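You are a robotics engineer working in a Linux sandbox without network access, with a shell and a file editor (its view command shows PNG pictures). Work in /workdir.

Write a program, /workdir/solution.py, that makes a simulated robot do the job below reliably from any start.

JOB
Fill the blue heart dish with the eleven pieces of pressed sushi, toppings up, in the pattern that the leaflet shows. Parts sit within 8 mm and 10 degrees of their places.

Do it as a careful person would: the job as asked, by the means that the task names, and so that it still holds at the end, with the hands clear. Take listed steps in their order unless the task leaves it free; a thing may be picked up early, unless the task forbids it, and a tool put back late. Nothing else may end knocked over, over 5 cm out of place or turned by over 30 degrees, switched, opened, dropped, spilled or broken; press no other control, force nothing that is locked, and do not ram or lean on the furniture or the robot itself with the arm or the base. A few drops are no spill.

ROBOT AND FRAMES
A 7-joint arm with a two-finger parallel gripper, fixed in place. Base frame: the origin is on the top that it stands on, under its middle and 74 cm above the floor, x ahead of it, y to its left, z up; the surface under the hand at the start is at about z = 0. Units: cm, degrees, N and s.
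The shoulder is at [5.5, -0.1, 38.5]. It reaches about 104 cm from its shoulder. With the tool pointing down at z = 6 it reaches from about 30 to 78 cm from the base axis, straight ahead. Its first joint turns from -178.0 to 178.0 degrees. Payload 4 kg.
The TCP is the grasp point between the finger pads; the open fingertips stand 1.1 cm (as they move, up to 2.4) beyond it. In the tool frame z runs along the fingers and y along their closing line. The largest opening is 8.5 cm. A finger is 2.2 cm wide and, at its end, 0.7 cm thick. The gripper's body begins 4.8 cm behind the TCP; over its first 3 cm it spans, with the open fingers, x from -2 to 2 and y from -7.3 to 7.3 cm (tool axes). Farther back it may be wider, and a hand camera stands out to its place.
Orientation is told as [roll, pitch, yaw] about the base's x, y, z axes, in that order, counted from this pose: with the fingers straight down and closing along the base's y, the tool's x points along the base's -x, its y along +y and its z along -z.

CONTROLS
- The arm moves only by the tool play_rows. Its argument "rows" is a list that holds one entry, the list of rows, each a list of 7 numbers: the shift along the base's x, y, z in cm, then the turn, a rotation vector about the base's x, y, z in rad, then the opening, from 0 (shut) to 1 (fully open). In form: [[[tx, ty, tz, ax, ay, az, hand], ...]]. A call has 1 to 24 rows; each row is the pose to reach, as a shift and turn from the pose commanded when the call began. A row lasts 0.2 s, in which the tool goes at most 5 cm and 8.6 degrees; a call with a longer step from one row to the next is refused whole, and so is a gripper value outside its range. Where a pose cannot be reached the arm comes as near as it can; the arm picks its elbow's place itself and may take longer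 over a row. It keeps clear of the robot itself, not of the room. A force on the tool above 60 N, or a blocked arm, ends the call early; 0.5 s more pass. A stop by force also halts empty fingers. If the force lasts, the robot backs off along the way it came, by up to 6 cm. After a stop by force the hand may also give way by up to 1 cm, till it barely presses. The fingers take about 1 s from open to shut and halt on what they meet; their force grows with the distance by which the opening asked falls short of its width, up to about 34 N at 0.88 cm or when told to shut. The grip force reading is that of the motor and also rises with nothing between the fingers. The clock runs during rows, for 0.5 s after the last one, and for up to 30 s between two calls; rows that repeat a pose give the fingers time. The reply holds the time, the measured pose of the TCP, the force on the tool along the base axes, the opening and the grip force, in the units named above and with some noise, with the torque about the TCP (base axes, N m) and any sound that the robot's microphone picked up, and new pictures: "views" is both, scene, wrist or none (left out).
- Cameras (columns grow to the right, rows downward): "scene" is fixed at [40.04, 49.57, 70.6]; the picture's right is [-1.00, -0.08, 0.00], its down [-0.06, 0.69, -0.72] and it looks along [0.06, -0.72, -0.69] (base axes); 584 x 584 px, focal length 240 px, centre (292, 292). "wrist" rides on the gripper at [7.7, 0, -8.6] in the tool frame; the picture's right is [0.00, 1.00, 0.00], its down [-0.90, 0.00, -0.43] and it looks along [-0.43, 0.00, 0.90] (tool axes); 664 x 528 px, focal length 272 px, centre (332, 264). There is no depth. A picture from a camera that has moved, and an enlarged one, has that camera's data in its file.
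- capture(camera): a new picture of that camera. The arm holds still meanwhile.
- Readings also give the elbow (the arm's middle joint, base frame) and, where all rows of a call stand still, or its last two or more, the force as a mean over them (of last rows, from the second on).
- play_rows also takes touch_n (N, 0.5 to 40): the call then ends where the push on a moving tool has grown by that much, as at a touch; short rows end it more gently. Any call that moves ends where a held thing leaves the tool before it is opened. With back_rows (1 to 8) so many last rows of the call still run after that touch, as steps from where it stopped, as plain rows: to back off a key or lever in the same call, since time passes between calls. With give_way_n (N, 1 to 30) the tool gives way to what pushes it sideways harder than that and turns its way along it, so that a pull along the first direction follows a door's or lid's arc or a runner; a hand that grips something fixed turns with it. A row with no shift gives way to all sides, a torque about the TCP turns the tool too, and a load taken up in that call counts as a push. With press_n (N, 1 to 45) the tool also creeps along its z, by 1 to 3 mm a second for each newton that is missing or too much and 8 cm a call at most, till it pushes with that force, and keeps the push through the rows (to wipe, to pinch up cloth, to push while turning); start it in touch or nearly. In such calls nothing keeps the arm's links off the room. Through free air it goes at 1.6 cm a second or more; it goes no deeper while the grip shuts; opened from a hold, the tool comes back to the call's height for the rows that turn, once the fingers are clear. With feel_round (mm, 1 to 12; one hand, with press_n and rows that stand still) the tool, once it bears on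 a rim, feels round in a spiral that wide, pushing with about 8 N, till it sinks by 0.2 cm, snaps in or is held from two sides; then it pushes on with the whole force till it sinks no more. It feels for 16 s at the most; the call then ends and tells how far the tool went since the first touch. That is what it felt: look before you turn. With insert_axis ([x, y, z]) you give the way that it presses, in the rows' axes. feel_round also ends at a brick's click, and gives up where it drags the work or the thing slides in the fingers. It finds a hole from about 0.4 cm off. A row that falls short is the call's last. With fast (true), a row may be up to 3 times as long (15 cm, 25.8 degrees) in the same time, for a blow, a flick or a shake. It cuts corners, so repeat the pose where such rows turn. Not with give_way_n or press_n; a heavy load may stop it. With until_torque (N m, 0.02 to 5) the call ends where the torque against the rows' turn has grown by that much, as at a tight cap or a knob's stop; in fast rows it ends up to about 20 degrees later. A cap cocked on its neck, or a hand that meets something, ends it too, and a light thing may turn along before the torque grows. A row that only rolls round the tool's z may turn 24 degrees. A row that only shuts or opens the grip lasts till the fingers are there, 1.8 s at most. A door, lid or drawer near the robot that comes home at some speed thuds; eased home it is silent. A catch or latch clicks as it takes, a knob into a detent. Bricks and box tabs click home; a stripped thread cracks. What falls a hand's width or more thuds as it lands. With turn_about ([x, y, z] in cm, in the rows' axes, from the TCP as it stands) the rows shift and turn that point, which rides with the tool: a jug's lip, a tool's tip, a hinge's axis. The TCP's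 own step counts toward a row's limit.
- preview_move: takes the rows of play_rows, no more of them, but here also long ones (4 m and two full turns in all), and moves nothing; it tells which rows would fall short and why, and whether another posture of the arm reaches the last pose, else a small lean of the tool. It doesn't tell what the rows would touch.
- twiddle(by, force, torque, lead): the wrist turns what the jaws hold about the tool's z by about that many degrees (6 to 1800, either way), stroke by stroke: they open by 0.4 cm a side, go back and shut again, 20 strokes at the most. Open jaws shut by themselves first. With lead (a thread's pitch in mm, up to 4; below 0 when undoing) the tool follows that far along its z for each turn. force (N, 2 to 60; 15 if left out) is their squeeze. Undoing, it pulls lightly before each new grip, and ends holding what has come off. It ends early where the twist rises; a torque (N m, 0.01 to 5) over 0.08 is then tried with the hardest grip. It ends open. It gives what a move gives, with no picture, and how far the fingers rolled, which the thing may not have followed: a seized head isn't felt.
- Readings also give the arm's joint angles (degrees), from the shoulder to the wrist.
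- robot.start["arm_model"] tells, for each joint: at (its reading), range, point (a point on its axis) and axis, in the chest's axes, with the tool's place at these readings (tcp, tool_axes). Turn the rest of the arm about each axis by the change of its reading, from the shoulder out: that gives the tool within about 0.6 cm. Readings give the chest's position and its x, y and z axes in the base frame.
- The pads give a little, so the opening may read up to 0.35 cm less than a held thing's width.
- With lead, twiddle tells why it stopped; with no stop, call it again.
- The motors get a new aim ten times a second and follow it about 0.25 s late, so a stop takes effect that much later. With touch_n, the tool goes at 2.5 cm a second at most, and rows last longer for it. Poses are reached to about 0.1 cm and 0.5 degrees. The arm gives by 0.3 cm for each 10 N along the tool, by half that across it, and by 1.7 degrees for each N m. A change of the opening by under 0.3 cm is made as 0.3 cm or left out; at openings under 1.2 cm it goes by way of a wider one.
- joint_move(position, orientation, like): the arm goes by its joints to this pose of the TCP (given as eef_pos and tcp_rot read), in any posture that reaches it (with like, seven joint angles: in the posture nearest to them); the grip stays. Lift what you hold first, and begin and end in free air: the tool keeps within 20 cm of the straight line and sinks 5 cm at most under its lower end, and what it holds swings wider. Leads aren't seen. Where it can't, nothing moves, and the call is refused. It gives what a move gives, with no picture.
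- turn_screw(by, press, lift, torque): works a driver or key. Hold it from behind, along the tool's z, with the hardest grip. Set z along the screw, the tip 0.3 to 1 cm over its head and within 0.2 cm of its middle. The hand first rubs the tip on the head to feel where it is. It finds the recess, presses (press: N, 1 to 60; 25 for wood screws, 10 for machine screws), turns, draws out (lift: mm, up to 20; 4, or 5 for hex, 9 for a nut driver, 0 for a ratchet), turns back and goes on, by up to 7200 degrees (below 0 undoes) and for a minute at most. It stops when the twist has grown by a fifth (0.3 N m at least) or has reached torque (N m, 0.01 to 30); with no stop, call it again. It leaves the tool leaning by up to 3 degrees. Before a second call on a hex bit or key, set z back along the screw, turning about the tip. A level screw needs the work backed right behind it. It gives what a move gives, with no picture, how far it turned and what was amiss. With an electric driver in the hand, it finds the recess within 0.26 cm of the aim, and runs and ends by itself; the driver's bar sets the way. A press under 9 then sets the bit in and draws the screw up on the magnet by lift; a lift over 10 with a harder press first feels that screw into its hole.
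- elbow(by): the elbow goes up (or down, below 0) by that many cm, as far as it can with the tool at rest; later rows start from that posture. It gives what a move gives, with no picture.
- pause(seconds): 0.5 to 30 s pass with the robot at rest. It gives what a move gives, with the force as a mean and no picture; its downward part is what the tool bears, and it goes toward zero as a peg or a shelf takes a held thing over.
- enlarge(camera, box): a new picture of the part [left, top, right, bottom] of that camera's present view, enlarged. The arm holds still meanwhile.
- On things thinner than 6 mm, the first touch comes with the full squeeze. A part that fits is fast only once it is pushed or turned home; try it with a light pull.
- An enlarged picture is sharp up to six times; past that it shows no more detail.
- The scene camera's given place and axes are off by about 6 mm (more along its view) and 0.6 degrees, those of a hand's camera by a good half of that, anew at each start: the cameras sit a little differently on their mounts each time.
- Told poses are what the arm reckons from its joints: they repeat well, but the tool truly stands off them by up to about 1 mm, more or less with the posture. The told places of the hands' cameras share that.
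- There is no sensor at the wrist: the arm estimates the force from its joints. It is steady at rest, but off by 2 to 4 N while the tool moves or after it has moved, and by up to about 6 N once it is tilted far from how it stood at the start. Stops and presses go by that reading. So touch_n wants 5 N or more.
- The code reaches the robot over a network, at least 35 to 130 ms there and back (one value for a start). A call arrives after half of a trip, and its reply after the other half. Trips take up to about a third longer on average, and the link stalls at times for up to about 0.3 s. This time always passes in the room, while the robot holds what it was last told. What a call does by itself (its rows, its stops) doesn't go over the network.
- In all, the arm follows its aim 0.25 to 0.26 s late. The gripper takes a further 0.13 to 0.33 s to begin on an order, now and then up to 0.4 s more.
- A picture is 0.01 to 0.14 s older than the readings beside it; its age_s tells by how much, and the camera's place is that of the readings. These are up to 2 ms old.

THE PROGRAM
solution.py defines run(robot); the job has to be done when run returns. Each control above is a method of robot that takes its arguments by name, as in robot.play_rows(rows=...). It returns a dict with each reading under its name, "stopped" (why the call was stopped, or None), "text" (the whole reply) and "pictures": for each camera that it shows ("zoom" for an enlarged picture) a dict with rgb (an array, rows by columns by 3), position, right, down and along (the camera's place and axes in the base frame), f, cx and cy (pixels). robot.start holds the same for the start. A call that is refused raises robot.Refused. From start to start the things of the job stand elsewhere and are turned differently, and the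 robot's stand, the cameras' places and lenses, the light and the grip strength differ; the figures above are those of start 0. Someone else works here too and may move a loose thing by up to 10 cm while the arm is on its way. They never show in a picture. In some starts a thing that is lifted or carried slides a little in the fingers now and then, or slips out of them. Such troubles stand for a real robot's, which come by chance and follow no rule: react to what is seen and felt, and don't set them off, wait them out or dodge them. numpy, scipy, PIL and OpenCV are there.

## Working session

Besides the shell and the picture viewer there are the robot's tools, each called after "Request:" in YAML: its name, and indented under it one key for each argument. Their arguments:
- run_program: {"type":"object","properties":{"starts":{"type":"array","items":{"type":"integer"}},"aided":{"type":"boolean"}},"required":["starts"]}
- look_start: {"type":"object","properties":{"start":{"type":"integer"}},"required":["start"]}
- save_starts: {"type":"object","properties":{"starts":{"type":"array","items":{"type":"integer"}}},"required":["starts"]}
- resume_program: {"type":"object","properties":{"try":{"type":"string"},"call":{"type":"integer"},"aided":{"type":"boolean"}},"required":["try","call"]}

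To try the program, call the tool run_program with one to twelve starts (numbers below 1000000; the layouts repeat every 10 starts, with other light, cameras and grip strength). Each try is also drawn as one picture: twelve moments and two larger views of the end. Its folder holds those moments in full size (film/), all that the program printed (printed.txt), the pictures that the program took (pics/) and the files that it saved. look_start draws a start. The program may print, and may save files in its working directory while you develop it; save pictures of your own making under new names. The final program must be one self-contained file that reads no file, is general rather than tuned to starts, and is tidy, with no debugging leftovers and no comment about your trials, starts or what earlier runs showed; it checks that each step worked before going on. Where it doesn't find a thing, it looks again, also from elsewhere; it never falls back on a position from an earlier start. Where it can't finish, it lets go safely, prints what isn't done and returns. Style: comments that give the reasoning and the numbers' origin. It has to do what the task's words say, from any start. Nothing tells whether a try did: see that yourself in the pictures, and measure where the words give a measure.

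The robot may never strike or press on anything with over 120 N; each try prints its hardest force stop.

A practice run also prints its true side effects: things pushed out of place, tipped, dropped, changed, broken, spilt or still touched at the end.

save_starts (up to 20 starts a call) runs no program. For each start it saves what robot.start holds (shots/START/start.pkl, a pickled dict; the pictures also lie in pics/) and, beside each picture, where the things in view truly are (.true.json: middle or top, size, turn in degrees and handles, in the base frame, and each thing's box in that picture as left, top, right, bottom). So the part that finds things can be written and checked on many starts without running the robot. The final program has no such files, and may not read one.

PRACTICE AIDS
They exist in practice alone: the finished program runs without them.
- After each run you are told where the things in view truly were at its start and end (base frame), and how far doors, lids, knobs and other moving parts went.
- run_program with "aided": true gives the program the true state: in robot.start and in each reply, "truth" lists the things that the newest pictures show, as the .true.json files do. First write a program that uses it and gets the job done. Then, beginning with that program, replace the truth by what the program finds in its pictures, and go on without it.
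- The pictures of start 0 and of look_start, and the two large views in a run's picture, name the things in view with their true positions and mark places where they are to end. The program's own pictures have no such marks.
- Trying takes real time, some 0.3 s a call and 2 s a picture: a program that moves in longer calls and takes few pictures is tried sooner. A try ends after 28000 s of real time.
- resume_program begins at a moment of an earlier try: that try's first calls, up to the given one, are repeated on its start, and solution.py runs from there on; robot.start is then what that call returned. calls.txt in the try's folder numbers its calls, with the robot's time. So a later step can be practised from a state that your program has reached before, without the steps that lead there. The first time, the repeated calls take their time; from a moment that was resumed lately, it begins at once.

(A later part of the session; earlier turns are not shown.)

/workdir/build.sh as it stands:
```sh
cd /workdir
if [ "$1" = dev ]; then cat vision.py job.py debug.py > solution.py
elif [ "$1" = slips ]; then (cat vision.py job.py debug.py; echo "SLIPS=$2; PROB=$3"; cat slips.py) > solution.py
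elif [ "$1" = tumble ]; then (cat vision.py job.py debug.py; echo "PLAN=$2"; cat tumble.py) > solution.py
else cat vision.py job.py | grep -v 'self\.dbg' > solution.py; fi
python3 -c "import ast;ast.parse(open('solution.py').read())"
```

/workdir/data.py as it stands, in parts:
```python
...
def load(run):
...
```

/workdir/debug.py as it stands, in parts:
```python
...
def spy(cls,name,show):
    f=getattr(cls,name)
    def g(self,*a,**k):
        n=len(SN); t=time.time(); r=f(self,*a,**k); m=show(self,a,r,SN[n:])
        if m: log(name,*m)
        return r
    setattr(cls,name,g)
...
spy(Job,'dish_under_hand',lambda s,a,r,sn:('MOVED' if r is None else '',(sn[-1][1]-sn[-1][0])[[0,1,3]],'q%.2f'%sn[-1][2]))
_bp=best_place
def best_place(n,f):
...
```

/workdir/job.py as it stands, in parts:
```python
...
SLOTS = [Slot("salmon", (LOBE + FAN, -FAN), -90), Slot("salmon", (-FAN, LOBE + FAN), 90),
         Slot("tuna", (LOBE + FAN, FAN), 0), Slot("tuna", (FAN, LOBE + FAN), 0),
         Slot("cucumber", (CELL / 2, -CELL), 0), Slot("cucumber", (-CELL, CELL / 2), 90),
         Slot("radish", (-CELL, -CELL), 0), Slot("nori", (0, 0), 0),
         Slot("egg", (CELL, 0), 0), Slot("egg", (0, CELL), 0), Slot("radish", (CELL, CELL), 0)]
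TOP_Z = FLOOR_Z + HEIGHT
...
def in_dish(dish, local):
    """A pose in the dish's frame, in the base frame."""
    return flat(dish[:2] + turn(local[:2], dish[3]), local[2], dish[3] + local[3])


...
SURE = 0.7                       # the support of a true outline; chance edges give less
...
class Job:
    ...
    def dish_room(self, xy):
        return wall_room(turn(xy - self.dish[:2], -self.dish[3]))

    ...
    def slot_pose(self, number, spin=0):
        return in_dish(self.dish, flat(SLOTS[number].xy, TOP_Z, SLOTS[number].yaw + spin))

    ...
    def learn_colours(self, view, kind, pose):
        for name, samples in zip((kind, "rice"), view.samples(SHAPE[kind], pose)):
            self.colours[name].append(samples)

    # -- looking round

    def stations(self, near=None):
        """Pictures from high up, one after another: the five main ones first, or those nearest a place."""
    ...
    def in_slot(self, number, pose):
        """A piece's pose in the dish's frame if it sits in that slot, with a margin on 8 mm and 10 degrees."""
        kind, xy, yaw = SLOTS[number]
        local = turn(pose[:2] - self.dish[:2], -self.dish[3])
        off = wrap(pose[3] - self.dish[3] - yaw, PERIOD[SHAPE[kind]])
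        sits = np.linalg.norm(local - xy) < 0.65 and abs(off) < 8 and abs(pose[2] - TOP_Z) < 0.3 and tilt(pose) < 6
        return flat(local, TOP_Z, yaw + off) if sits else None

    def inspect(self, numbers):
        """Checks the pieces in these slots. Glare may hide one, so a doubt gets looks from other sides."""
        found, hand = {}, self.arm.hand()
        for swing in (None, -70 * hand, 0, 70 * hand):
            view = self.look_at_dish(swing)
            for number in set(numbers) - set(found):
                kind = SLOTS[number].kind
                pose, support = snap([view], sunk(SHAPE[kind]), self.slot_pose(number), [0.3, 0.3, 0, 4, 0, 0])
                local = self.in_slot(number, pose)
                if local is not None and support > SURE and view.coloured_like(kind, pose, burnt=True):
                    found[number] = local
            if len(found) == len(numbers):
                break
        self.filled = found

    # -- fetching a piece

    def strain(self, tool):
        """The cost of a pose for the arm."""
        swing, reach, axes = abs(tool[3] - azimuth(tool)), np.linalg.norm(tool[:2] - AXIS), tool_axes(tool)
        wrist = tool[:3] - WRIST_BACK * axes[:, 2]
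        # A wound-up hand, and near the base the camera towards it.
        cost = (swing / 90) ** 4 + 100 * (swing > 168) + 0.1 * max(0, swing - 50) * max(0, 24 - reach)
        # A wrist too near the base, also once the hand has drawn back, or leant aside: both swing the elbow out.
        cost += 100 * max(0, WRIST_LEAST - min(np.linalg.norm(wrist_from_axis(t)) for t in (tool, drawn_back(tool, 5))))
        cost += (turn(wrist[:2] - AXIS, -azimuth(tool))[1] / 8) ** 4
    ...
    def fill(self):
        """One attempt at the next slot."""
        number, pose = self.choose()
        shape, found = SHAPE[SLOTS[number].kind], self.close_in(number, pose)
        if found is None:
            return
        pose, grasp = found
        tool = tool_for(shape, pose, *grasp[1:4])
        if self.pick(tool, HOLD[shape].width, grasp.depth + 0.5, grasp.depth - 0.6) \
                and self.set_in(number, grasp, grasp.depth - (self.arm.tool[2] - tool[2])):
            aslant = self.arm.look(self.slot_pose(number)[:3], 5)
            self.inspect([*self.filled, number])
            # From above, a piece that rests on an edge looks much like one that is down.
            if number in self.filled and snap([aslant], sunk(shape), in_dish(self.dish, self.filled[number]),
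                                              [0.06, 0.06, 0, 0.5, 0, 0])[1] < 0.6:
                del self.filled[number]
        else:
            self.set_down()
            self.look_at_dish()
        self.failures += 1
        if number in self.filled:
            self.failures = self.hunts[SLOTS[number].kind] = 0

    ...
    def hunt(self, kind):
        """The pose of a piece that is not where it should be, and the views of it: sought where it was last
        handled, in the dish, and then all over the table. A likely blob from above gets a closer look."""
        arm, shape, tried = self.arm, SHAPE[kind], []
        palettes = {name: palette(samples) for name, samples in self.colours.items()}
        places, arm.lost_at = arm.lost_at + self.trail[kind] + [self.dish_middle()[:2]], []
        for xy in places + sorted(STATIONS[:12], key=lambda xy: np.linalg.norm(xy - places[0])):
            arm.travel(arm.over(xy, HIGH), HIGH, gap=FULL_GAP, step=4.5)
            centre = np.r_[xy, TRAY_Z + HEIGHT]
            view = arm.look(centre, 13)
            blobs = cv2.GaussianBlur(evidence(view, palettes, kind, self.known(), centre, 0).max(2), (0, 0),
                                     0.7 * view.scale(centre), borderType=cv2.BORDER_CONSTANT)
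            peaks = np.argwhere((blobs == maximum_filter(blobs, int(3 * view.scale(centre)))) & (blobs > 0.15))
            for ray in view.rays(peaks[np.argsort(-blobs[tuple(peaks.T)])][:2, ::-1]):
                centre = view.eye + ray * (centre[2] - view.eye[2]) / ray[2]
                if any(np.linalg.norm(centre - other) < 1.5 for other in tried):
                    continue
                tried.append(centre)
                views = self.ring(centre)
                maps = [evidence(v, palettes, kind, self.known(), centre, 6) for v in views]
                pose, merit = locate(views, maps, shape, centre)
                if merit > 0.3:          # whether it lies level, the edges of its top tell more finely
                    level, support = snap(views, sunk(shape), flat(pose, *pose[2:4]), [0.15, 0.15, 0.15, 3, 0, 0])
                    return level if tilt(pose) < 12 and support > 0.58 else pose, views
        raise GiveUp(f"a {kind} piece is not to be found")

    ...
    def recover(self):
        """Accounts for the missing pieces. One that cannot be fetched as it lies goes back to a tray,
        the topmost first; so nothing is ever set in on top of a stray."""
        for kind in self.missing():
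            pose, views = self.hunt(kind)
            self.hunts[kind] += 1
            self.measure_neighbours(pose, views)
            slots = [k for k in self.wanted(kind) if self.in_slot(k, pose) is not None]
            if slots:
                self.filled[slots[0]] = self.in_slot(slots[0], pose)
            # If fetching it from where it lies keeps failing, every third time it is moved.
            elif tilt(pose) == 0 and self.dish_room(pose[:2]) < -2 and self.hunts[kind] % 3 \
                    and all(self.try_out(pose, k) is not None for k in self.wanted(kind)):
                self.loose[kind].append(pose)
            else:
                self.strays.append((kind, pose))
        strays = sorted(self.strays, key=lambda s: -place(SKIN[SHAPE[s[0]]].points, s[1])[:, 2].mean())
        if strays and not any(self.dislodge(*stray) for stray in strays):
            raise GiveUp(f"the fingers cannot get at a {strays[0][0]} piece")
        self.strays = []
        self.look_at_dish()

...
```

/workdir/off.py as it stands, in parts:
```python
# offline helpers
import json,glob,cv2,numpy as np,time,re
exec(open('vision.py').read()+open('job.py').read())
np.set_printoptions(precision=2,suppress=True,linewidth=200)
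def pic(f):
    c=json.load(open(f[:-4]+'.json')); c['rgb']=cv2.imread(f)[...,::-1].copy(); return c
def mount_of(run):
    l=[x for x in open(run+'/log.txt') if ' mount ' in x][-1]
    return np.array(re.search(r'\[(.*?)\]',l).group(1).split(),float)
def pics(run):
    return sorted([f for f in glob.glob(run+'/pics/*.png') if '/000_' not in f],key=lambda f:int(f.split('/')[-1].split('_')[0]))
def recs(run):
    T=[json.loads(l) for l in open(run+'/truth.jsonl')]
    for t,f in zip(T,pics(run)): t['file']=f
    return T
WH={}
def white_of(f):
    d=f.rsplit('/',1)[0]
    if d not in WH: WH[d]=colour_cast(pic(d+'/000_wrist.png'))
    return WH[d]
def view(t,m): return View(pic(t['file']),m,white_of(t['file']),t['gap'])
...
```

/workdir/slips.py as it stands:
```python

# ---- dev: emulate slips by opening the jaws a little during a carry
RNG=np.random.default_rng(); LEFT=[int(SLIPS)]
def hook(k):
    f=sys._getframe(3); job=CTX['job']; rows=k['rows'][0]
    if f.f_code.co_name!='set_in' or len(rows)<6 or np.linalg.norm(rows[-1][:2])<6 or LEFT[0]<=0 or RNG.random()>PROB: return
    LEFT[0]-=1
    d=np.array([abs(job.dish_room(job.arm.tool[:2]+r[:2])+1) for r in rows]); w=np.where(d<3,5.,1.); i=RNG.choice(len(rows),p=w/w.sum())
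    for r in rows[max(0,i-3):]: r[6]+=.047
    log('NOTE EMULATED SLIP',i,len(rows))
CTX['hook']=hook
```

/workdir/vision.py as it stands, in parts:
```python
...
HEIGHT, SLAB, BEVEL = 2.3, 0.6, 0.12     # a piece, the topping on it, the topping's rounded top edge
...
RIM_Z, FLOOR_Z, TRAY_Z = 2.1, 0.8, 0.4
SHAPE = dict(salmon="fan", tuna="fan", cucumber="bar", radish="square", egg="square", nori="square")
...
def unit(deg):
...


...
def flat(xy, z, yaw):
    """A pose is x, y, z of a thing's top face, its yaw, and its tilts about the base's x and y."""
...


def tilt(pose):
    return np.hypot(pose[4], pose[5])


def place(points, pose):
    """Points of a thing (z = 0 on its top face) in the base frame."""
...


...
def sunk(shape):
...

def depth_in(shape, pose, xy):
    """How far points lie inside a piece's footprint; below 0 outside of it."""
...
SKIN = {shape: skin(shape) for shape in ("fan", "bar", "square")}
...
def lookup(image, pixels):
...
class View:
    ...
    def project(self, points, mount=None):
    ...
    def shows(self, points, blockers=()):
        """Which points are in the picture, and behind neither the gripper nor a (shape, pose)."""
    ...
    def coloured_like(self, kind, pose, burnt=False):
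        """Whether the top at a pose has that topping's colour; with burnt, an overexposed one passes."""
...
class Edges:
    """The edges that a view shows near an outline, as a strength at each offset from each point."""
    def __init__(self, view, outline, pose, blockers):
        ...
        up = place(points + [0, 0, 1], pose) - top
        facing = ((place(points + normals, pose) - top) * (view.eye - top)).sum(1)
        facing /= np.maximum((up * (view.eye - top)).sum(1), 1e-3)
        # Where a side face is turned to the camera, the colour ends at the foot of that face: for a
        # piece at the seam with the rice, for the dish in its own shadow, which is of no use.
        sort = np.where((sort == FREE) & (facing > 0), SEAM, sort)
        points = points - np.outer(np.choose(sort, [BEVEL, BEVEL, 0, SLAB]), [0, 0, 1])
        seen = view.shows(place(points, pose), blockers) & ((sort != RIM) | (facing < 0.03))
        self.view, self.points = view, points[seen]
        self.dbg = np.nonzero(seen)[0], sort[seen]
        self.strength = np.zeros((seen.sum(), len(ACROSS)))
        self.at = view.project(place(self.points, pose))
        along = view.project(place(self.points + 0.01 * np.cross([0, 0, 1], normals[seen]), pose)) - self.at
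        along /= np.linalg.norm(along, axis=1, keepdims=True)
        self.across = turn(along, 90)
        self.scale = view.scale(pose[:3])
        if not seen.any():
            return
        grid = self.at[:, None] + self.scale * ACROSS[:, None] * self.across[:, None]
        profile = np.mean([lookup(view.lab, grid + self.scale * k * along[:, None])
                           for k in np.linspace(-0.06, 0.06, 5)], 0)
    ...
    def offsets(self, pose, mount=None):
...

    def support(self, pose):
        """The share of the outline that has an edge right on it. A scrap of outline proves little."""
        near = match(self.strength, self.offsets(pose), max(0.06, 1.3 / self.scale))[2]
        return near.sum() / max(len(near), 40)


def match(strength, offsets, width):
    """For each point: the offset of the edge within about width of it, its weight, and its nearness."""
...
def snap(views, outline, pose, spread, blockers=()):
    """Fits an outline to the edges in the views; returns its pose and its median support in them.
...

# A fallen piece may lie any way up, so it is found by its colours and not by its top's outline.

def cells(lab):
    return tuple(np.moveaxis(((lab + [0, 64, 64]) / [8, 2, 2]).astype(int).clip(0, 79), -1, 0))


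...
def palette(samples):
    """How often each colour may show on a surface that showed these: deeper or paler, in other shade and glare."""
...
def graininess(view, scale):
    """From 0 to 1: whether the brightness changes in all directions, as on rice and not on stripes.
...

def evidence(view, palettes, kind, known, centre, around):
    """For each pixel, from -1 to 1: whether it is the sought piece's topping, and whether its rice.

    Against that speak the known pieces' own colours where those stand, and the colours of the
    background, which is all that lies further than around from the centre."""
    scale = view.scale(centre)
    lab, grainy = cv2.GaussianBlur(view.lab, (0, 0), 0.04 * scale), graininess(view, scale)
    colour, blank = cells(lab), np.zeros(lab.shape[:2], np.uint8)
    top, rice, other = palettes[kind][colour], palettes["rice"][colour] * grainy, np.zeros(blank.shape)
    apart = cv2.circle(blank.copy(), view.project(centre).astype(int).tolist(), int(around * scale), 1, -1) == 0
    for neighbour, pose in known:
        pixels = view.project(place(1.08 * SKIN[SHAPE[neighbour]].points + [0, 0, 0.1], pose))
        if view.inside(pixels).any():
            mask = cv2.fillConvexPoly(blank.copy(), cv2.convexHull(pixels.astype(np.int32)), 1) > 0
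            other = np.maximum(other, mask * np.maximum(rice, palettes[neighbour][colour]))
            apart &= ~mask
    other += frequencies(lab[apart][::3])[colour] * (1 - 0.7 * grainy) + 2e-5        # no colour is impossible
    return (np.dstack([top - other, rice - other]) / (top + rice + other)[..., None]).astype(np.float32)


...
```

```bash
cd /workdir && cat > t53.py <<'EOF'
exec(open('off.py').read())
import os,pickle,sys
from multiprocessing import Pool
cv2.setNumThreads(1)
def raw(v,outline,pose):
    e=Edges(v,outline,pose,()); idx=e.dbg[0]
    return match(e.strength,e.offsets(pose),max(0.06,1.3/e.scale))[2], outline.normals[idx,:2]
def one(R):
    rng=np.random.default_rng(0); T=recs(R); mount=mount_of(R); out=[]
    L=[t for t in T if t['tag']=='look_at_dish' and t['truth']]
    for t in (L if '055' in R else L[::2]):
        v=view(t,mount); d=[x for x in t['truth'] if x['name']=='heart dish']
        if not d: continue
        d=d[0]; dish=flat(np.array(d['centre'][:2])-(7.68-4.95*2**.5)*unit(d['yaw']+90),2.1,d['yaw']+45)
        for k,sl in enumerate(SLOTS):
            p=in_dish(dish,flat(sl.xy,TOP_Z,sl.yaw)); C=[x for x in t['truth'] if x['name'].startswith(sl.kind) and np.linalg.norm(x['centre'][:2]-p[:2])<2]
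            if not C: continue
            x=C[0]; shape=SHAPE[sl.kind]; good=x['tilt']<4 and abs(x['foot_top_z'][1]-3.1)<.2 and np.linalg.norm(x['centre'][:2]-p[:2])<.5
            starts=[('T' if good else 'BAD',p)]
            if good and (rng.random()<.4 or shape=='bar'):
                q=p.copy(); q[:2]=x['centre'][:2]+rng.uniform(.8,1.6)*unit(p[3]+90*(rng.integers(4) if shape!='bar' else 2*rng.integers(2))); starts.append(('shift',q))
            for name,s in starts:
                q,sup=snap([v],sunk(shape),s,[.3,.3,0,4,0,0])
                err=np.linalg.norm(q[:2]-x['centre'][:2])
                if name=='shift' and (err<.45 or np.linalg.norm((q-s)[:2])>.65): continue
                out.append((R[5:],t['file'][-12:],name,k,err,sup,v.coloured_like(sl.kind,q,True),*raw(v,sunk(shape),q)))
    print(R,len(out),flush=True); return out
L=['runs/055_start409']+sorted(glob.glob('runs/053*'))+['runs/051_start%d'%s for s in(337,314,340,329,355)]+['runs/052_start345','runs/052_start321','runs/036_start136','runs/036_start137']
with Pool(2) as p: D=sum(p.map(one,L,1),[])
pickle.dump(D,open('ver3.pkl','wb'))
EOF
time python3 t53.py >/dev/null
cat > t54.py <<'EOF'
import pickle,numpy as np
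np.set_printoptions(precision=2,suppress=True,linewidth=200)
D=pickle.load(open('ver3.pkl','rb'))
a=np.radians(np.arange(0,360,15)); U=np.c_[np.cos(a),np.sin(a)]
def m(d,back,pw=2):
    near,n=d[7:9]; c=n@U.T; w=np.where(c>0,1,back)*abs(c)**pw
    return ((near@w+1.4)/(w.sum(0)+2)).min()
for pw in(2,4):
 for back in(0,.2,.35,.6,1):
    T=np.array([m(d,back,pw) for d in D if d[2]=='T' and d[5]>.7 and d[6]]); S=np.array([m(d,back,pw) for d in D if d[2]=='shift' and d[5]>.7 and d[6]]); B=np.array([m(d,back,pw) for d in D if d[2]=='BAD' and d[5]>.7 and d[6]])
    th=max(S.max() if len(S) else 0,B.max())+.02
    print(pw,back,len(T),np.percentile(T,[0,1,5,50]),len(S),np.sort(S)[-4:],len(B),np.sort(B)[-6:],'th %.2f rej %.3f'%(th,np.mean(T<th)))
print(sum(d[2]=='shift' for d in D),np.mean([d[5]<=.7 for d in D if d[2]=='T']))
for d in D:
    if d[2]!='T' and d[5]>.7: print(*d[:4],'%.2f %.2f'%d[4:6],d[6],np.array([m(d,b) for b in(0,.35,1)]))
EOF
python3 t54.py
```

```text
2 0 793 [0.19 0.45 0.55 0.82] 7 [0.36 0.36 0.38 0.41] 19 [0.44 0.51 0.52 0.53 0.55 0.71] th 0.73 rej 0.231
2 0.2 793 [0.29 0.53 0.61 0.84] 7 [0.35 0.36 0.4  0.41] 19 [0.51 0.55 0.56 0.57 0.58 0.74] th 0.76 rej 0.226
2 0.35 793 [0.35 0.56 0.64 0.85] 7 [0.36 0.37 0.41 0.41] 19 [0.54 0.57 0.59 0.59 0.59 0.75] th 0.77 rej 0.226
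2 0.6 793 [0.42 0.6  0.67 0.86] 7 [0.41 0.43 0.43 0.44] 19 [0.59 0.59 0.61 0.62 0.63 0.77] th 0.79 rej 0.218
2 1 793 [0.5  0.64 0.71 0.87] 7 [0.44 0.49 0.51 0.52] 19 [0.63 0.64 0.64 0.64 0.67 0.79] th 0.81 rej 0.217
4 0 793 [0.16 0.4  0.54 0.8 ] 7 [0.34 0.35 0.38 0.39] 19 [0.42 0.5  0.51 0.51 0.53 0.7 ] th 0.72 rej 0.232
4 0.2 793 [0.25 0.49 0.59 0.82] 7 [0.34 0.35 0.39 0.4 ] 19 [0.49 0.53 0.55 0.56 0.56 0.73] th 0.75 rej 0.222
4 0.35 793 [0.3  0.52 0.61 0.83] 7 [0.35 0.37 0.4  0.41] 19 [0.53 0.55 0.58 0.58 0.59 0.74] th 0.76 rej 0.226
4 0.6 793 [0.35 0.57 0.64 0.84] 7 [0.42 0.43 0.43 0.44] 19 [0.58 0.59 0.61 0.61 0.63 0.76] th 0.78 rej 0.231
4 1 793 [0.42 0.6  0.67 0.85] 7 [0.44 0.5  0.51 0.52] 19 [0.63 0.63 0.64 0.64 0.66 0.78] th 0.80 rej 0.238
257 0.009987515605493134
055_start409 242_zoom.png BAD 5 1.12 0.72 True [0.38 0.47 0.56]
055_start409 270_zoom.png BAD 5 1.00 0.71 True [0.39 0.49 0.58]
055_start409 292_zoom.png BAD 5 0.77 0.71 True [0.26 0.37 0.49]
055_start409 316_zoom.png shift 4 0.71 0.70 True [0.38 0.41 0.44]
055_start409 316_zoom.png BAD 5 0.95 0.72 True [0.36 0.46 0.55]
055_start409 318_zoom.png BAD 5 1.03 0.73 True [0.35 0.48 0.61]
055_start409 318_zoom.png BAD 6 0.14 0.71 True [0.52 0.59 0.67]
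055_start409 350_zoom.png BAD 5 0.99 0.72 True [0.35 0.44 0.53]
055_start409 382_zoom.png BAD 5 0.96 0.72 True [0.33 0.44 0.54]
055_start409 399_zoom.png BAD 5 0.66 0.73 True [0.31 0.42 0.53]
055_start409 425_zoom.png BAD 5 0.82 0.75 True [0.28 0.41 0.53]
055_start409 425_zoom.png BAD 6 0.13 0.70 True [0.55 0.59 0.64]
055_start409 449_zoom.png BAD 5 0.06 0.91 True [0.71 0.75 0.79]
055_start409 449_zoom.png BAD 6 0.29 0.72 True [0.44 0.54 0.64]
055_start409 473_zoom.png BAD 5 0.80 0.74 True [0.26 0.4  0.53]
055_start409 473_zoom.png BAD 6 0.12 0.70 True [0.51 0.57 0.62]
055_start409 497_zoom.png BAD 5 0.82 0.73 True [0.26 0.4  0.53]
055_start409 497_zoom.png BAD 6 0.11 0.71 True [0.53 0.59 0.64]
055_start409 521_zoom.png BAD 5 0.81 0.73 True [0.26 0.4  0.53]
055_start409 521_zoom.png BAD 6 0.30 0.71 True [0.42 0.53 0.63]
053_start133 226_zoom.png shift 4 0.64 0.73 True [0.41 0.41 0.41]
053_start308 336_zoom.png shift 4 0.46 0.75 True [0.2  0.36 0.52]
053_start311 281_zoom.png shift 4 1.42 0.70 True [0.36 0.35 0.35]
052_start345 405_zoom.png shift 4 0.94 0.72 True [0.36 0.36 0.36]
052_start321 402_zoom.png shift 5 0.50 0.74 True [0.18 0.33 0.49]
052_start321 429_zoom.png shift 5 0.49 0.71 True [0.22 0.37 0.51]
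real	1m17.270s
user	2m30.612s
sys	0m0.808s
```

```bash
cd /workdir && cat >> t54.py <<'EOF'
print('----')
from collections import defaultdict
G=defaultdict(list)
for d in D:
    if d[2]=='T': G[d[0],d[3]].append((m(d,0),d[5]))
for k,v in G.items():
    v=np.array(v)
    if (v[:,0]<.48).any() or (v[:,1]<=.7).any(): print(k,v[:,0],v[:,1])
EOF
python3 t54.py | sed -n '/----/,$p'
```

```text
----
('053_start200', 0) [0.48 0.65 0.72 0.71 0.64 0.6  0.76 0.77 0.35] [0.73 0.78 0.85 0.86 0.84 0.82 0.87 0.88 0.7 ]
('053_start200', 1) [0.37 0.57 0.74 0.75 0.73 0.81 0.84 0.49] [0.78 0.84 0.87 0.87 0.87 0.9  0.9  0.8 ]
('053_start200', 4) [0.1  0.1  0.09 0.1  0.1  0.07] [0.6  0.62 0.63 0.61 0.63 0.61]
('053_start200', 6) [0.54 0.53 0.6  0.64 0.35] [0.8  0.79 0.83 0.82 0.62]
('053_start305', 1) [0.76 0.4  0.43 0.82 0.82 0.72] [0.86 0.78 0.78 0.91 0.9  0.89]
('053_start311', 1) [0.4  0.48 0.66 0.72 0.77] [0.78 0.8  0.84 0.87 0.9 ]
('053_start323', 0) [0.57 0.78 0.79 0.41 0.45 0.44] [0.73 0.88 0.92 0.75 0.79 0.78]
('051_start337', 0) [0.46 0.57 0.75 0.69 0.81 0.77] [0.77 0.83 0.91 0.87 0.89 0.88]
('052_start345', 1) [0.56 0.47 0.19 0.66 0.72 0.82 0.85 0.85] [0.78 0.81 0.73 0.87 0.88 0.9  0.92 0.93]
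('036_start136', 0) [0.52 0.57 0.59 0.53 0.52 0.55 0.55 0.57 0.54 0.54 0.54 0.52 0.53 0.6  0.54 0.55 0.61 0.49 0.59 0.49 0.53 0.54 0.44 0.58 0.59 0.6  0.53] [0.74 0.82 0.82 0.82 0.81 0.82 0.84 0.82 0.82 0.82 0.83 0.82 0.81 0.83 0.81 0.82 0.83 0.8  0.82 0.79 0.79 0.83 0.76 0.82 0.83 0.83 0.82]
('036_start136', 1) [0.63 0.71 0.77 0.73 0.71 0.81 0.79 0.79 0.79 0.78 0.79 0.78 0.7  0.63 0.59 0.73 0.78 0.67 0.61 0.64 0.79 0.59 0.48 0.48 0.46 0.79] [0.83 0.86 0.86 0.84 0.82 0.88 0.87 0.87 0.87 0.86 0.87 0.85 0.85 0.75 0.74 0.86 0.86 0.84 0.72 0.76 0.87 0.71 0.73 0.72 0.71 0.87]
```

```bash
cd /workdir && grep -E "inspect|VERDICT" runs/053_start200/log.txt | cut -c1-200; python3 - <<'EOF'
import pickle
D=pickle.load(open('ver3.pkl','rb'))
for d in D:
    if d[0]=='053_start200' and d[3]==4: print(d[:7])
EOF
```

```text
167.2 #75 inspect q 84 72 NEW 0 [ 0.   -0.06 -0.31] err [-0.14  0.04 -0.   -0.22] tilt 0
194.6 #100 inspect q 85 75 59 82 77 NEW 1 [-0.17 -0.3   1.71] err [-0.03  0.06 -0.   -0.23] tilt 0
219.1 #123 inspect q 87 83 80 92 NEW 2 [0.05 0.07 0.12] err [-0.08  0.06 -0.    0.19] tilt 0
245.0 #147 inspect q 91 84 84 93 93 NEW 3 [ 0.05 -0.05 -0.34] err [-0.11  0.1  -0.   -0.2 ] tilt 0
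271.9 #170 inspect q 91 92 70 93 92 85 NEW 4 [-0.03 -0.04  0.45] err [-0.05  0.06 -0.    0.55] tilt 0
299.9 #195 inspect q 86 85 86 95 92 58 88 93 83 NEW 5 [-0.02  0.01 -0.2 ] err [-0.07  0.12 -0.   -0.1 ] tilt 0
331.3 #221 inspect q 81 83 86 93 91 61 86 79 93 87 NEW 6 [-0.    0.13  0.46] err [-0.15  0.15 -0.   -0.45] tilt 0
360.7 #246 inspect q 81 81 87 94 90 62 87 79 91 86 85 NEW 7 [ 0.04  0.02 -0.19] err [-0.13  0.11 -0.   -0.12] tilt 0
389.5 #271 inspect q 85 87 89 95 92 65 91 82 88 91 90 88 NEW 8 [-0.01 -0.03 -0.34] err [-0.09  0.06 -0.   -0.27] tilt 0
417.7 #296 inspect q 85 88 90 95 92 63 90 82 89 88 84 94 90 NEW 9 [0.02 0.04 0.35] err [-0.12  0.05 -0.    0.47] tilt 0
453.2 #325 inspect q 59 89 81 93 91 77 94 94 91 80 75 91 85 95 93 NEW 10 [ 0.01 -0.07  1.04] err [-0.05  0.09 -0.   -0.87] tilt 0
454.9 #326 VERDICT ok 1.7/0 2.9/2 1.7/0 1.4/0 1.8/0 1.6/0 0.4/1 0.4/0 0.8/0 0.1/0 1.2/2
('053_start200', '220_zoom.png', 'T', 4, np.float64(0.09526846148571542), np.float64(0.5970362725538308), np.True_)
('053_start200', '220_zoom.png', 'shift', 4, np.float64(1.3909327029763492), np.float64(0.34009948392684003), np.True_)
('053_start200', '246_zoom.png', 'T', 4, np.float64(0.11787236170791124), np.float64(0.6185536567110801), np.True_)
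('053_start200', '246_zoom.png', 'shift', 4, np.float64(1.5767230433993757), np.float64(0.4357283936999644), np.True_)
('053_start200', '274_zoom.png', 'T', 4, np.float64(0.09430795099594866), np.float64(0.6274611216044167), np.True_)
('053_start200', '274_zoom.png', 'shift', 4, np.float64(1.5439688446321698), np.float64(0.32469291941056805), np.True_)
('053_start200', '300_zoom.png', 'T', 4, np.float64(0.0879862900441762), np.float64(0.614370833506327), np.True_)
('053_start200', '300_zoom.png', 'shift', 4, np.float64(1.6662655722101614), np.float64(0.44897489276925623), np.True_)
('053_start200', '327_zoom.png', 'T', 4, np.float64(0.09343202052771599), np.float64(0.6274717393379784), np.True_)
('053_start200', '353_zoom.png', 'T', 4, np.float64(0.09992057916869722), np.float64(0.6122247944956362), np.True_)
```

```bash
cd /workdir && python3 - <<'EOF'
v=open('vision.py').read(); j=open('job.py').read()
def rep(s,a,b):
    assert s.count(a)==1,(s.count(a),a); return s.replace(a,b)
v=rep(v,"self.view, self.points = view, points[seen]\n","self.view, self.points, self.normals = view, points[seen], normals[seen]\n")
v=rep(v,"0.01 * np.cross([0, 0, 1], normals[seen]), pose))","0.01 * np.cross([0, 0, 1], self.normals), pose))")
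v=rep(v,'''    def support(self, pose):
        """The share of the outline that has an edge right on it. A scrap of outline proves little."""
        near = match(self.strength, self.offsets(pose), max(0.06, 1.3 / self.scale))[2]
        return near.sum() / max(len(near), 40)
''','''    def nearness(self, pose):
        return match(self.strength, self.offsets(pose), max(0.06, 1.3 / self.scale))[2]

    def support(self, pose):
        """The share of the outline that has an edge right on it. A scrap of outline proves little."""
        return self.nearness(pose).sum() / max(len(self.points), 40)

    def weakest_side(self, pose):
        """The support on the side that has the least. A side that hardly shows counts as a fair one."""
        weights = (self.normals[:, :2] @ unit(np.arange(0, 360, 15)).T).clip(0) ** 2
        return np.min((self.nearness(pose) @ weights + 2 * 0.7) / (weights.sum(0) + 2))
''')
v=rep(v,'''def evidence(view, palettes''','''def rice_share(view, palettes, kind, pose):
    """The share of a top, without its border, that looks more like rice than like the topping."""
    points, scale = SKIN[SHAPE[kind]].points, view.scale(pose[:3])
    inner = place(points[(points[:, 2] == 0) & (depth_in(SHAPE[kind], np.zeros(6), points[:, :2]) > 0.3)], pose)
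    lab, grainy = (lookup(image, view.project(inner)[None])[0]
                   for image in (cv2.GaussianBlur(view.lab, (0, 0), 0.04 * scale), graininess(view, scale)))
    return np.mean(view.shows(inner) & (palettes["rice"][cells(lab)] * grainy > palettes[kind][cells(lab)] + RARE))


def evidence(view, palettes''')
v=rep(v,"* (1 - 0.7 * grainy) + 2e-5        # no colour is impossible\n","* (1 - 0.7 * grainy) + RARE\n")
v=rep(v,'''# A fallen piece may lie any way up, so it is found by its colours and not by its top's outline.

def cells''','''# A fallen piece may lie any way up, so it is found by its colours and not by its top's outline.
RARE = 2e-5                                      # the least frequency of a colour, for none is impossible


def cells''')
j=rep(j,'''            self.colours[name].append(samples)
''','''            self.colours[name].append(samples)

    def palettes(self):
        return {name: palette(samples) for name, samples in self.colours.items()}
''')
j=rep(j,'''        arm, shape, tried = self.arm, SHAPE[kind], []
        palettes = {name: palette(samples) for name, samples in self.colours.items()}
''','''        arm, shape, palettes, tried = self.arm, SHAPE[kind], self.palettes(), []
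''')
j=rep(j,'''                kind = SLOTS[number].kind
                pose, support = snap([view], sunk(SHAPE[kind]), self.slot_pose(number), [0.3, 0.3, 0, 4, 0, 0])
                local = self.in_slot(number, pose)
                if local is not None and support > SURE and view.coloured_like(kind, pose, burnt=True):
                    found[number] = local
            if len(found) == len(numbers):
                break
        self.filled = found
''','''                kind = SLOTS[number].kind
                outline = sunk(SHAPE[kind])
                pose, support = snap([view], outline, self.slot_pose(number), [0.3, 0.3, 0, 4, 0, 0])
                local = self.in_slot(number, pose)
                # A bar that has slid along itself keeps its long edges, but one end gets 0.4 at most.
                sure = support > SURE and Edges(view, outline, pose, ()).weakest_side(pose) > 0.45
                if local is not None and sure and view.coloured_like(kind, pose, burnt=True):
                    found[number] = local
            if len(found) == len(numbers):
                break
        self.filled = found

    def is_down(self, aslant, number):
        """From above, a piece that rests on an edge looks much like one that is down. In a view from aslant
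        its outline is elsewhere, or its rice shows; of a true top a fifth at most passes for that."""
        kind, pose = SLOTS[number].kind, in_dish(self.dish, self.filled[number])
        pose, support = snap([aslant], sunk(SHAPE[kind]), pose, [0.06, 0.06, 0, 0.5, 0, 0])
        return support > 0.6 and rice_share(aslant, self.palettes(), kind, pose) < 0.35
''')
j=rep(j,'''            # From above, a piece that rests on an edge looks much like one that is down.
            if number in self.filled and snap([aslant], sunk(shape), in_dish(self.dish, self.filled[number]),
                                              [0.06, 0.06, 0, 0.5, 0, 0])[1] < 0.6:
''','''            if number in self.filled and not self.is_down(aslant, number):
''')
j=rep(j,'''            if slots:
                self.filled[slots[0]] = self.in_slot(slots[0], pose)
            # If fetching it from where it lies keeps failing, every third time it is moved.
            elif tilt(pose) == 0 and self.dish_room(pose[:2]) < -2 and self.hunts[kind] % 3 \\
''','''            stands = tilt(pose) == 0 and pose[2] < TRAY_Z + HEIGHT + 0.25        # a higher one is propped up
            if slots:
                self.filled[slots[0]] = self.in_slot(slots[0], pose)
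            # If fetching it from where it lies keeps failing, every third time it is moved.
            elif stands and self.dish_room(pose[:2]) < -2 and self.hunts[kind] % 3 \\
''')
open('vision.py','w').write(v); open('job.py','w').write(j)
d=open('debug.py').read()
d=rep(d,"_bp=best_place",'''_rs=rice_share
def rice_share(*a):
    r=_rs(*a); CTX['rs']=r; return r
_ws=Edges.weakest_side
def ws(s,p):
    r=_ws(s,p); CTX.setdefault('ws',[]).append(r); return r
Edges.weakest_side=ws
def isd(s,a,r,sn):
    w=CTX.pop('ws',[1]); return ('' if r else 'NOTE NOT DOWN','q%.2f rice %.2f'%(sn[-1][2],CTX.pop('rs',-1)),'weak',np.sort(w)[:3])
spy(Job,'is_down',isd)
_bp=best_place''')
open('debug.py','w').write(d)
EOF
bash build.sh dev; awk 'length>120' vision.py job.py; grep -h "hunt NOTE" runs/05*/log.txt runs/04[3-9]*/log.txt | grep "tilt 0" | sed 's/.*NOTE//' | cut -c1-80 | awk '{print}' | head -70
```

```text
 radish [  58.68    4.5     2.67 -127.15    0.      0.  ] tilt 0 ['0.77']
 salmon [  7.67 -23.32   2.78 -58.04   0.     0.  ] tilt 0 ['0.81']
 radish [ 16.54 -22.7    2.55  55.84   0.     0.  ] tilt 0 ['0.71']
 radish [  58.69    4.5     2.67 -127.29    0.      0.  ] tilt 0 ['0.79']
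 cucumber [45.84  3.69  2.7  48.53  0.    0.  ] tilt 0 ['0.85']
 egg [ 12.37 -29.59   2.81 -35.94   0.     0.  ] tilt 0 ['0.88']
 radish [ 58.68   4.48   2.68 142.48   0.     0.  ] tilt 0 ['0.68']
 salmon [ 11.39 -20.71   2.76 -63.25   0.     0.  ] tilt 0 ['0.66']
 cucumber [52.   11.96  2.49 48.4   0.    0.  ] tilt 0 ['0.71']
 egg [ 45.99  16.9    2.75 -54.7    0.     0.  ] tilt 0 ['0.61']
 cucumber [51.31 11.4   2.76 45.46  0.    0.  ] tilt 0 ['0.79']
 egg [  45.64   16.64    2.75 -148.71    0.      0.  ] tilt 0 ['0.83']
 tuna [  17.98  -25.96    2.8  -134.72    0.      0.  ] tilt 0 ['0.86']
 tuna [  16.58  -23.94    2.79 -116.31    0.      0.  ] tilt 0 ['0.82']
 cucumber [  41.62    3.65    2.35 -126.64    0.      0.  ] tilt 0 ['0.81']
 cucumber [48.02  8.5   3.19 35.7   0.    0.  ] tilt 0 ['0.59']
 radish [  64.47   12.03    2.8  -131.92    0.      0.  ] tilt 0 ['0.85']
 radish [ 52.39  11.6    2.77 104.16   0.     0.  ] tilt 0 ['0.81']
 radish [  57.5    11.36    2.83 -167.59    0.      0.  ] tilt 0 ['0.82']
 salmon [  58.79    8.02    2.83 -121.19    0.      0.  ] tilt 0 ['0.81']
 salmon [  58.54    7.91    2.87 -121.01    0.      0.  ] tilt 0 ['0.81']
 salmon [59.16  8.54  2.79 38.    0.    0.  ] tilt 0 ['0.83']
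 salmon [  55.8     3.54    2.75 -101.19    0.      0.  ] tilt 0 ['0.81']
 tuna [ 19.59 -31.37   2.8  -55.     0.     0.  ] tilt 0 ['0.80']
 tuna [  56.85    7.78    2.81 -168.47    0.      0.  ] tilt 0 ['0.83']
 salmon [  59.16    7.21    2.68 -131.53    0.      0.  ] tilt 0 ['0.82']
 salmon [ 55.1    3.22   2.6  -72.26   0.     0.  ] tilt 0 ['0.72']
 salmon [57.41  7.86  2.65 58.07  0.    0.  ] tilt 0 ['0.78']
 salmon [58.78  8.01  2.67 53.96  0.    0.  ] tilt 0 ['0.76']
 tuna [  58.93    7.38    2.64 -109.79    0.      0.  ] tilt 0 ['0.86']
 tuna [56.5  10.08  2.62 87.83  0.    0.  ] tilt 0 ['0.87']
 tuna [56.42  7.9   2.67 65.51  0.    0.  ] tilt 0 ['0.81']
 salmon [58.43  4.73  2.78 85.31  0.    0.  ] tilt 0 ['0.80']
 cucumber [ 62.17   6.94   2.79 116.49   0.     0.  ] tilt 0 ['0.80']
 radish [  61.17    7.69    2.8  -171.55    0.      0.  ] tilt 0 ['0.81']
 radish [  58.9    10.42    2.81 -168.82    0.      0.  ] tilt 0 ['0.84']
 salmon [59.29  6.02  2.66 44.67  0.    0.  ] tilt 0 ['0.81']
 cucumber [  7.73 -25.71   2.8  138.5    0.     0.  ] tilt 0 ['0.76']
 radish [60.29  8.2   2.74 97.84  0.    0.  ] tilt 0 ['0.84']
 radish [  57.74   11.03    2.73 -168.1     0.      0.  ] tilt 0 ['0.82']
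 salmon [55.7   4.66  2.71 25.07  0.    0.  ] tilt 0 ['0.81']
 cucumber [  6.27 -26.67   2.82 -50.97   0.     0.  ] tilt 0 ['0.83']
 radish [  62.76   11.35    2.7  -167.8     0.      0.  ] tilt 0 ['0.82']
 radish [ 59.25   7.78   2.74 -81.18   0.     0.  ] tilt 0 ['0.85']
 salmon [57.38  4.26  2.61 22.46  0.    0.  ] tilt 0 ['0.78']
 cucumber [  5.39 -26.68   2.66 130.21   0.     0.  ] tilt 0 ['0.80']
 radish [  57.59   10.68    2.65 -165.29    0.      0.  ] tilt 0 ['0.83']
 radish [60.61  7.78  2.67  9.1   0.    0.  ] tilt 0 ['0.83']
```

```bash
cd /workdir && sed -i 's/pose\[2\] < TRAY_Z + HEIGHT + 0.25        # a higher/pose[2] < TRAY_Z + HEIGHT + 0.3         # a higher/' job.py && grep -n "stands =" job.py && bash build.sh dev
```

```text
918:            stands = tilt(pose) == 0 and pose[2] < TRAY_Z + HEIGHT + 0.3         # a higher one is propped up
```

Request:
run_program:
  starts: [409,200,337,345]
  aided: true

```text
start 409: the program ran to its end; ended at 824 s after 446 calls; force stops 0; side effects: none; picture: runs/056_start409/film.png
truly, at the start (base frame, cm): heart dish middle [37.2, -5.1, 1.1], turned -130.0 degrees; salmon sushi fan middle [56.3, 4.3, 1.6], turned -130.0 degrees; salmon sushi fan middle [14.8, -15.5, 1.6], turned -56.0 degrees; tuna sushi fan middle [18.0, -34.2, 1.6], turned -136.0 degrees; tuna sushi fan middle [54.2, 23.1, 1.6], turned -45.0 degrees; cucumber sushi bar middle [51.4, 11.3, 1.6], turned -136.0 degrees; cucumber sushi bar middle [8.3, -23.9, 1.6], turned -50.0 degrees; radish sushi square middle [64.2, 11.3, 1.6], turned -132.0 degrees; radish sushi square middle [25.5, -27.1, 1.6], turned -142.0 degrees; egg sushi square middle [45.9, 16.8, 1.6], turned -150.0 degrees; egg sushi square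 middle [19.7, -21.7, 1.6], turned -124.0 degrees; nori sushi square middle [59.4, 17.4, 1.6], turned -137.0 degrees; sushi heart leaflet middle [55.6, -23.5, 13.3], turned -136.0 degrees; brown sushi tray middle [16.2, -24.6, 0.7], turned -136.0 degrees
truly, at the end (base frame, cm): heart dish middle [37.2, -5.1, 1.1], turned -130.0 degrees; salmon sushi fan middle [35.1, -12.4, 2.0], turned -174.0 degrees; salmon sushi fan middle [43.8, -1.4, 2.0], turned 6.0 degrees; tuna sushi fan middle [40.0, -11.9, 2.0], turned -84.0 degrees; tuna sushi fan middle [44.4, -6.4, 2.0], turned -85.0 degrees; cucumber sushi bar middle [37.4, -2.8, 2.3], turned 141.0 degrees; cucumber sushi bar middle [55.0, 3.4, 1.6], turned 106.0 degrees; radish sushi square middle [64.3, 11.3, 1.6], turned -133.0 degrees; radish sushi square middle [25.5, -27.1, 1.6], turned -142.0 degrees; egg sushi square middle [45.9, 16.8, 1.6], turned -150.0 degrees; egg sushi square middle [19.7, -21.7, 1.6], turned -124.0 degrees; nori sushi square middle [59.4, 17.4, 1.6], turned -137.0 degrees; steel sushi tray middle [55.0, 14.0, 0.7], turned -140.0 degrees; sushi heart leaflet middle [55.6, -23.5, 13.3], turned -136.0 degrees; brown sushi tray middle [16.2, -24.6, 0.7], turned -136.0 degrees
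Stopped: dev time cap
Not in place: cucumber, cucumber, radish, nori, egg, egg, radish

start 200: the program ran to its end; ended at 721 s after 421 calls; force stops 0; side effects: none; picture: runs/056_start200/film.png
truly, at the start (base frame, cm): heart dish middle [31.1, -9.9, 1.1], turned -120.0 degrees; salmon sushi fan middle [51.5, -3.2, 1.6], turned -125.0 degrees; salmon sushi fan middle [7.8, -23.4, 1.6], turned -58.0 degrees; tuna sushi fan middle [10.5, -42.2, 1.6], turned -138.0 degrees; tuna sushi fan middle [47.8, 15.4, 1.6], turned -40.0 degrees; cucumber sushi bar middle [46.0, 3.5, 1.6], turned -131.0 degrees; cucumber sushi bar middle [1.1, -31.6, 1.6], turned -52.0 degrees; radish sushi square middle [58.8, 4.4, 1.6], turned -127.0 degrees; radish sushi square middle [18.2, -35.2, 1.6], turned -144.0 degrees; egg sushi square middle [40.1, 8.4, 1.6], turned -145.0 degrees; egg sushi square middle [12.5, -29.7, 1.6], turned -126.0 degrees; nori sushi square middle [53.5, 10.2, 1.6], turned -132.0 degrees; steel sushi tray middle [49.4, 6.4, 0.7], turned -135.0 degrees; napkin middle [61.3, 24.3, 2.3], its own corners [[60.8, 22.6, 0.1], [68.9, 19.0, 0.2], [58.5, 29.8, 5.3], [57.8, 34.1, 0.1]], 15% lying open; sushi heart leaflet middle [47.1, -32.4, 13.3], turned -136.0 degrees
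truly, at the end (base frame, cm): heart dish middle [31.0, -9.9, 1.1], turned -120.0 degrees; salmon sushi fan middle [30.1, -17.5, 2.0], turned -165.0 degrees; salmon sushi fan middle [37.0, -5.2, 2.0], turned 16.0 degrees; tuna sushi fan middle [38.3, -10.0, 2.0], turned -74.0 degrees; tuna sushi fan middle [35.0, -16.0, 2.0], turned -71.0 degrees; cucumber sushi bar middle [31.2, -5.8, 2.0], turned -166.0 degrees; cucumber sushi bar middle [27.7, -12.1, 2.0], turned -75.0 degrees; radish sushi square middle [58.8, 4.4, 1.6], turned -127.0 degrees; radish sushi square middle [26.4, -7.2, 2.0], turned -74.0 degrees; egg sushi square middle [40.1, 8.4, 1.6], turned -145.0 degrees; egg sushi square middle [12.5, -29.7, 1.6], turned -126.0 degrees; nori sushi square middle [53.5, 10.2, 1.6], turned -132.0 degrees; brown sushi tray middle [9.0, -32.6, 0.7], turned -138.0 degrees; sushi heart leaflet middle [47.1, -32.4, 13.3], turned -136.0 degrees
Stopped: a radish piece is not to be found
Not in place: radish, nori, egg, egg, radish

start 337: the program ran to its end; ended at 415 s after 339 calls; force stops 0; side effects: none; picture: runs/056_start337/film.png
truly, at the start (base frame, cm): heart dish middle [35.9, -4.5, 1.1], turned -135.0 degrees; salmon sushi fan middle [56.0, 5.1, 1.6], turned -131.0 degrees; salmon sushi fan middle [13.0, -16.6, 1.6], turned -48.0 degrees; tuna sushi fan middle [18.8, -34.7, 1.6], turned -128.0 degrees; tuna sushi fan middle [54.2, 23.9, 1.6], turned -46.0 degrees; cucumber sushi bar middle [51.2, 12.2, 1.6], turned -137.0 degrees; cucumber sushi bar middle [7.8, -25.9, 1.6], turned -42.0 degrees; radish sushi square middle [63.9, 11.9, 1.6], turned -133.0 degrees; radish sushi square middle [25.2, -26.6, 1.6],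 turned -134.0 degrees; egg sushi square middle [45.8, 17.7, 1.6], turned -151.0 degrees; egg sushi square middle [18.7, -22.1, 1.6], turned -116.0 degrees; nori sushi square middle [59.2, 18.1, 1.6], turned -138.0 degrees; sushi heart leaflet middle [55.5, -23.1, 13.3], turned -134.0 degrees; steel sushi tray middle [54.9, 14.8, 0.7], turned -141.0 degrees
truly, at the end (base frame, cm): heart dish middle [35.9, -4.5, 1.1], turned -135.0 degrees; salmon sushi fan middle [33.1, -11.6, 2.0], turned -179.0 degrees; salmon sushi fan middle [42.9, -1.5, 2.0], turned 0.0 degrees; tuna sushi fan middle [42.9, -6.6, 2.0], turned -90.0 degrees; tuna sushi fan middle [38.1, -11.3, 2.0], turned -89.0 degrees; cucumber sushi bar middle [37.2, -0.6, 2.0], turned 180.0 degrees; cucumber sushi bar middle [32.1, -5.8, 2.0], turned -90.0 degrees; radish sushi square middle [32.1, -0.7, 2.0], turned 180.0 degrees; radish sushi square middle [38.6, -7.3, 2.0], turned -90.0 degrees; egg sushi square middle [35.4, -7.2, 2.0], turned -180.0 degrees; egg sushi square middle [38.7, -4.0, 2.0], turned -90.0 degrees; nori sushi square middle [35.5, -3.9, 2.0], turned 180.0 degrees; sushi heart leaflet middle [55.5, -23.1, 13.3], turned -134.0 degrees; brown sushi tray middle [15.7, -25.5, 0.7], turned -128.0 degrees; steel sushi tray middle [54.9, 14.8, 0.7], turned -141.0 degrees
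All eleven pieces are in place.

start 345: the program ran to its end; ended at 391 s after 316 calls; force stops 0; side effects: none; picture: runs/056_start345/film.png
truly, at the start (base frame, cm): heart dish middle [35.1, -8.5, 1.1], turned -131.0 degrees; salmon sushi fan middle [56.3, 4.2, 1.6], turned -128.0 degrees; salmon sushi fan middle [16.2, -15.7, 1.6], turned -56.0 degrees; tuna sushi fan middle [19.6, -34.4, 1.6], turned -136.0 degrees; tuna sushi fan middle [53.6, 22.9, 1.6], turned -43.0 degrees; cucumber sushi bar middle [51.2, 11.1, 1.6], turned -134.0 degrees; cucumber sushi bar middle [9.8, -24.2, 1.6], turned -50.0 degrees; radish sushi square middle [64.0, 11.4, 1.6], turned -130.0 degrees; radish sushi square middle [27.0, -27.1, 1.6], turned -142.0 degrees; egg sushi square middle [45.6, 16.3, 1.6], turned -148.0 degrees; egg sushi square middle [21.1, -21.9, 1.6], turned -124.0 degrees; nori sushi square middle [59.0, 17.4, 1.6], turned -135.0 degrees; steel sushi tray middle [54.8, 13.9, 0.7], turned -138.0 degrees; sushi heart leaflet middle [55.1, -22.5, 13.3], turned -135.0 degrees; napkin middle [68.4, 31.4, 2.3], its own corners [[67.9, 29.7, 0.1], [76.0, 26.1, 0.2], [65.6, 36.9, 5.3], [64.8, 41.1, 0.1]], 15% lying open
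truly, at the end (base frame, cm): heart dish middle [35.1, -8.5, 1.1], turned -131.0 degrees; salmon sushi fan middle [32.7, -15.7, 2.0], turned -175.0 degrees; salmon sushi fan middle [41.9, -5.1, 2.0], turned 3.0 degrees; tuna sushi fan middle [42.2, -10.2, 2.0], turned -86.0 degrees; tuna sushi fan middle [37.7, -15.3, 2.0], turned -85.0 degrees; cucumber sushi bar middle [36.1, -4.5, 2.0], turned -176.0 degrees; cucumber sushi bar middle [31.3, -10.0, 2.0], turned -86.0 degrees; radish sushi square middle [38.1, -11.1, 2.0], turned -175.0 degrees; radish sushi square middle [31.0, -5.0, 2.0], turned -85.0 degrees; egg sushi square middle [34.8, -11.4, 2.0], turned -176.0 degrees; egg sushi square middle [37.9, -7.8, 2.0], turned -85.0 degrees; nori sushi square middle [34.6, -8.1, 2.0], turned -174.0 degrees; brown sushi tray middle [17.7, -24.8, 0.7], turned -136.0 degrees; sushi heart leaflet middle [55.1, -22.5, 13.3], turned -135.0 degrees; steel sushi tray middle [54.8, 13.9, 0.7], turned -138.0 degrees
All eleven pieces are in place.
```

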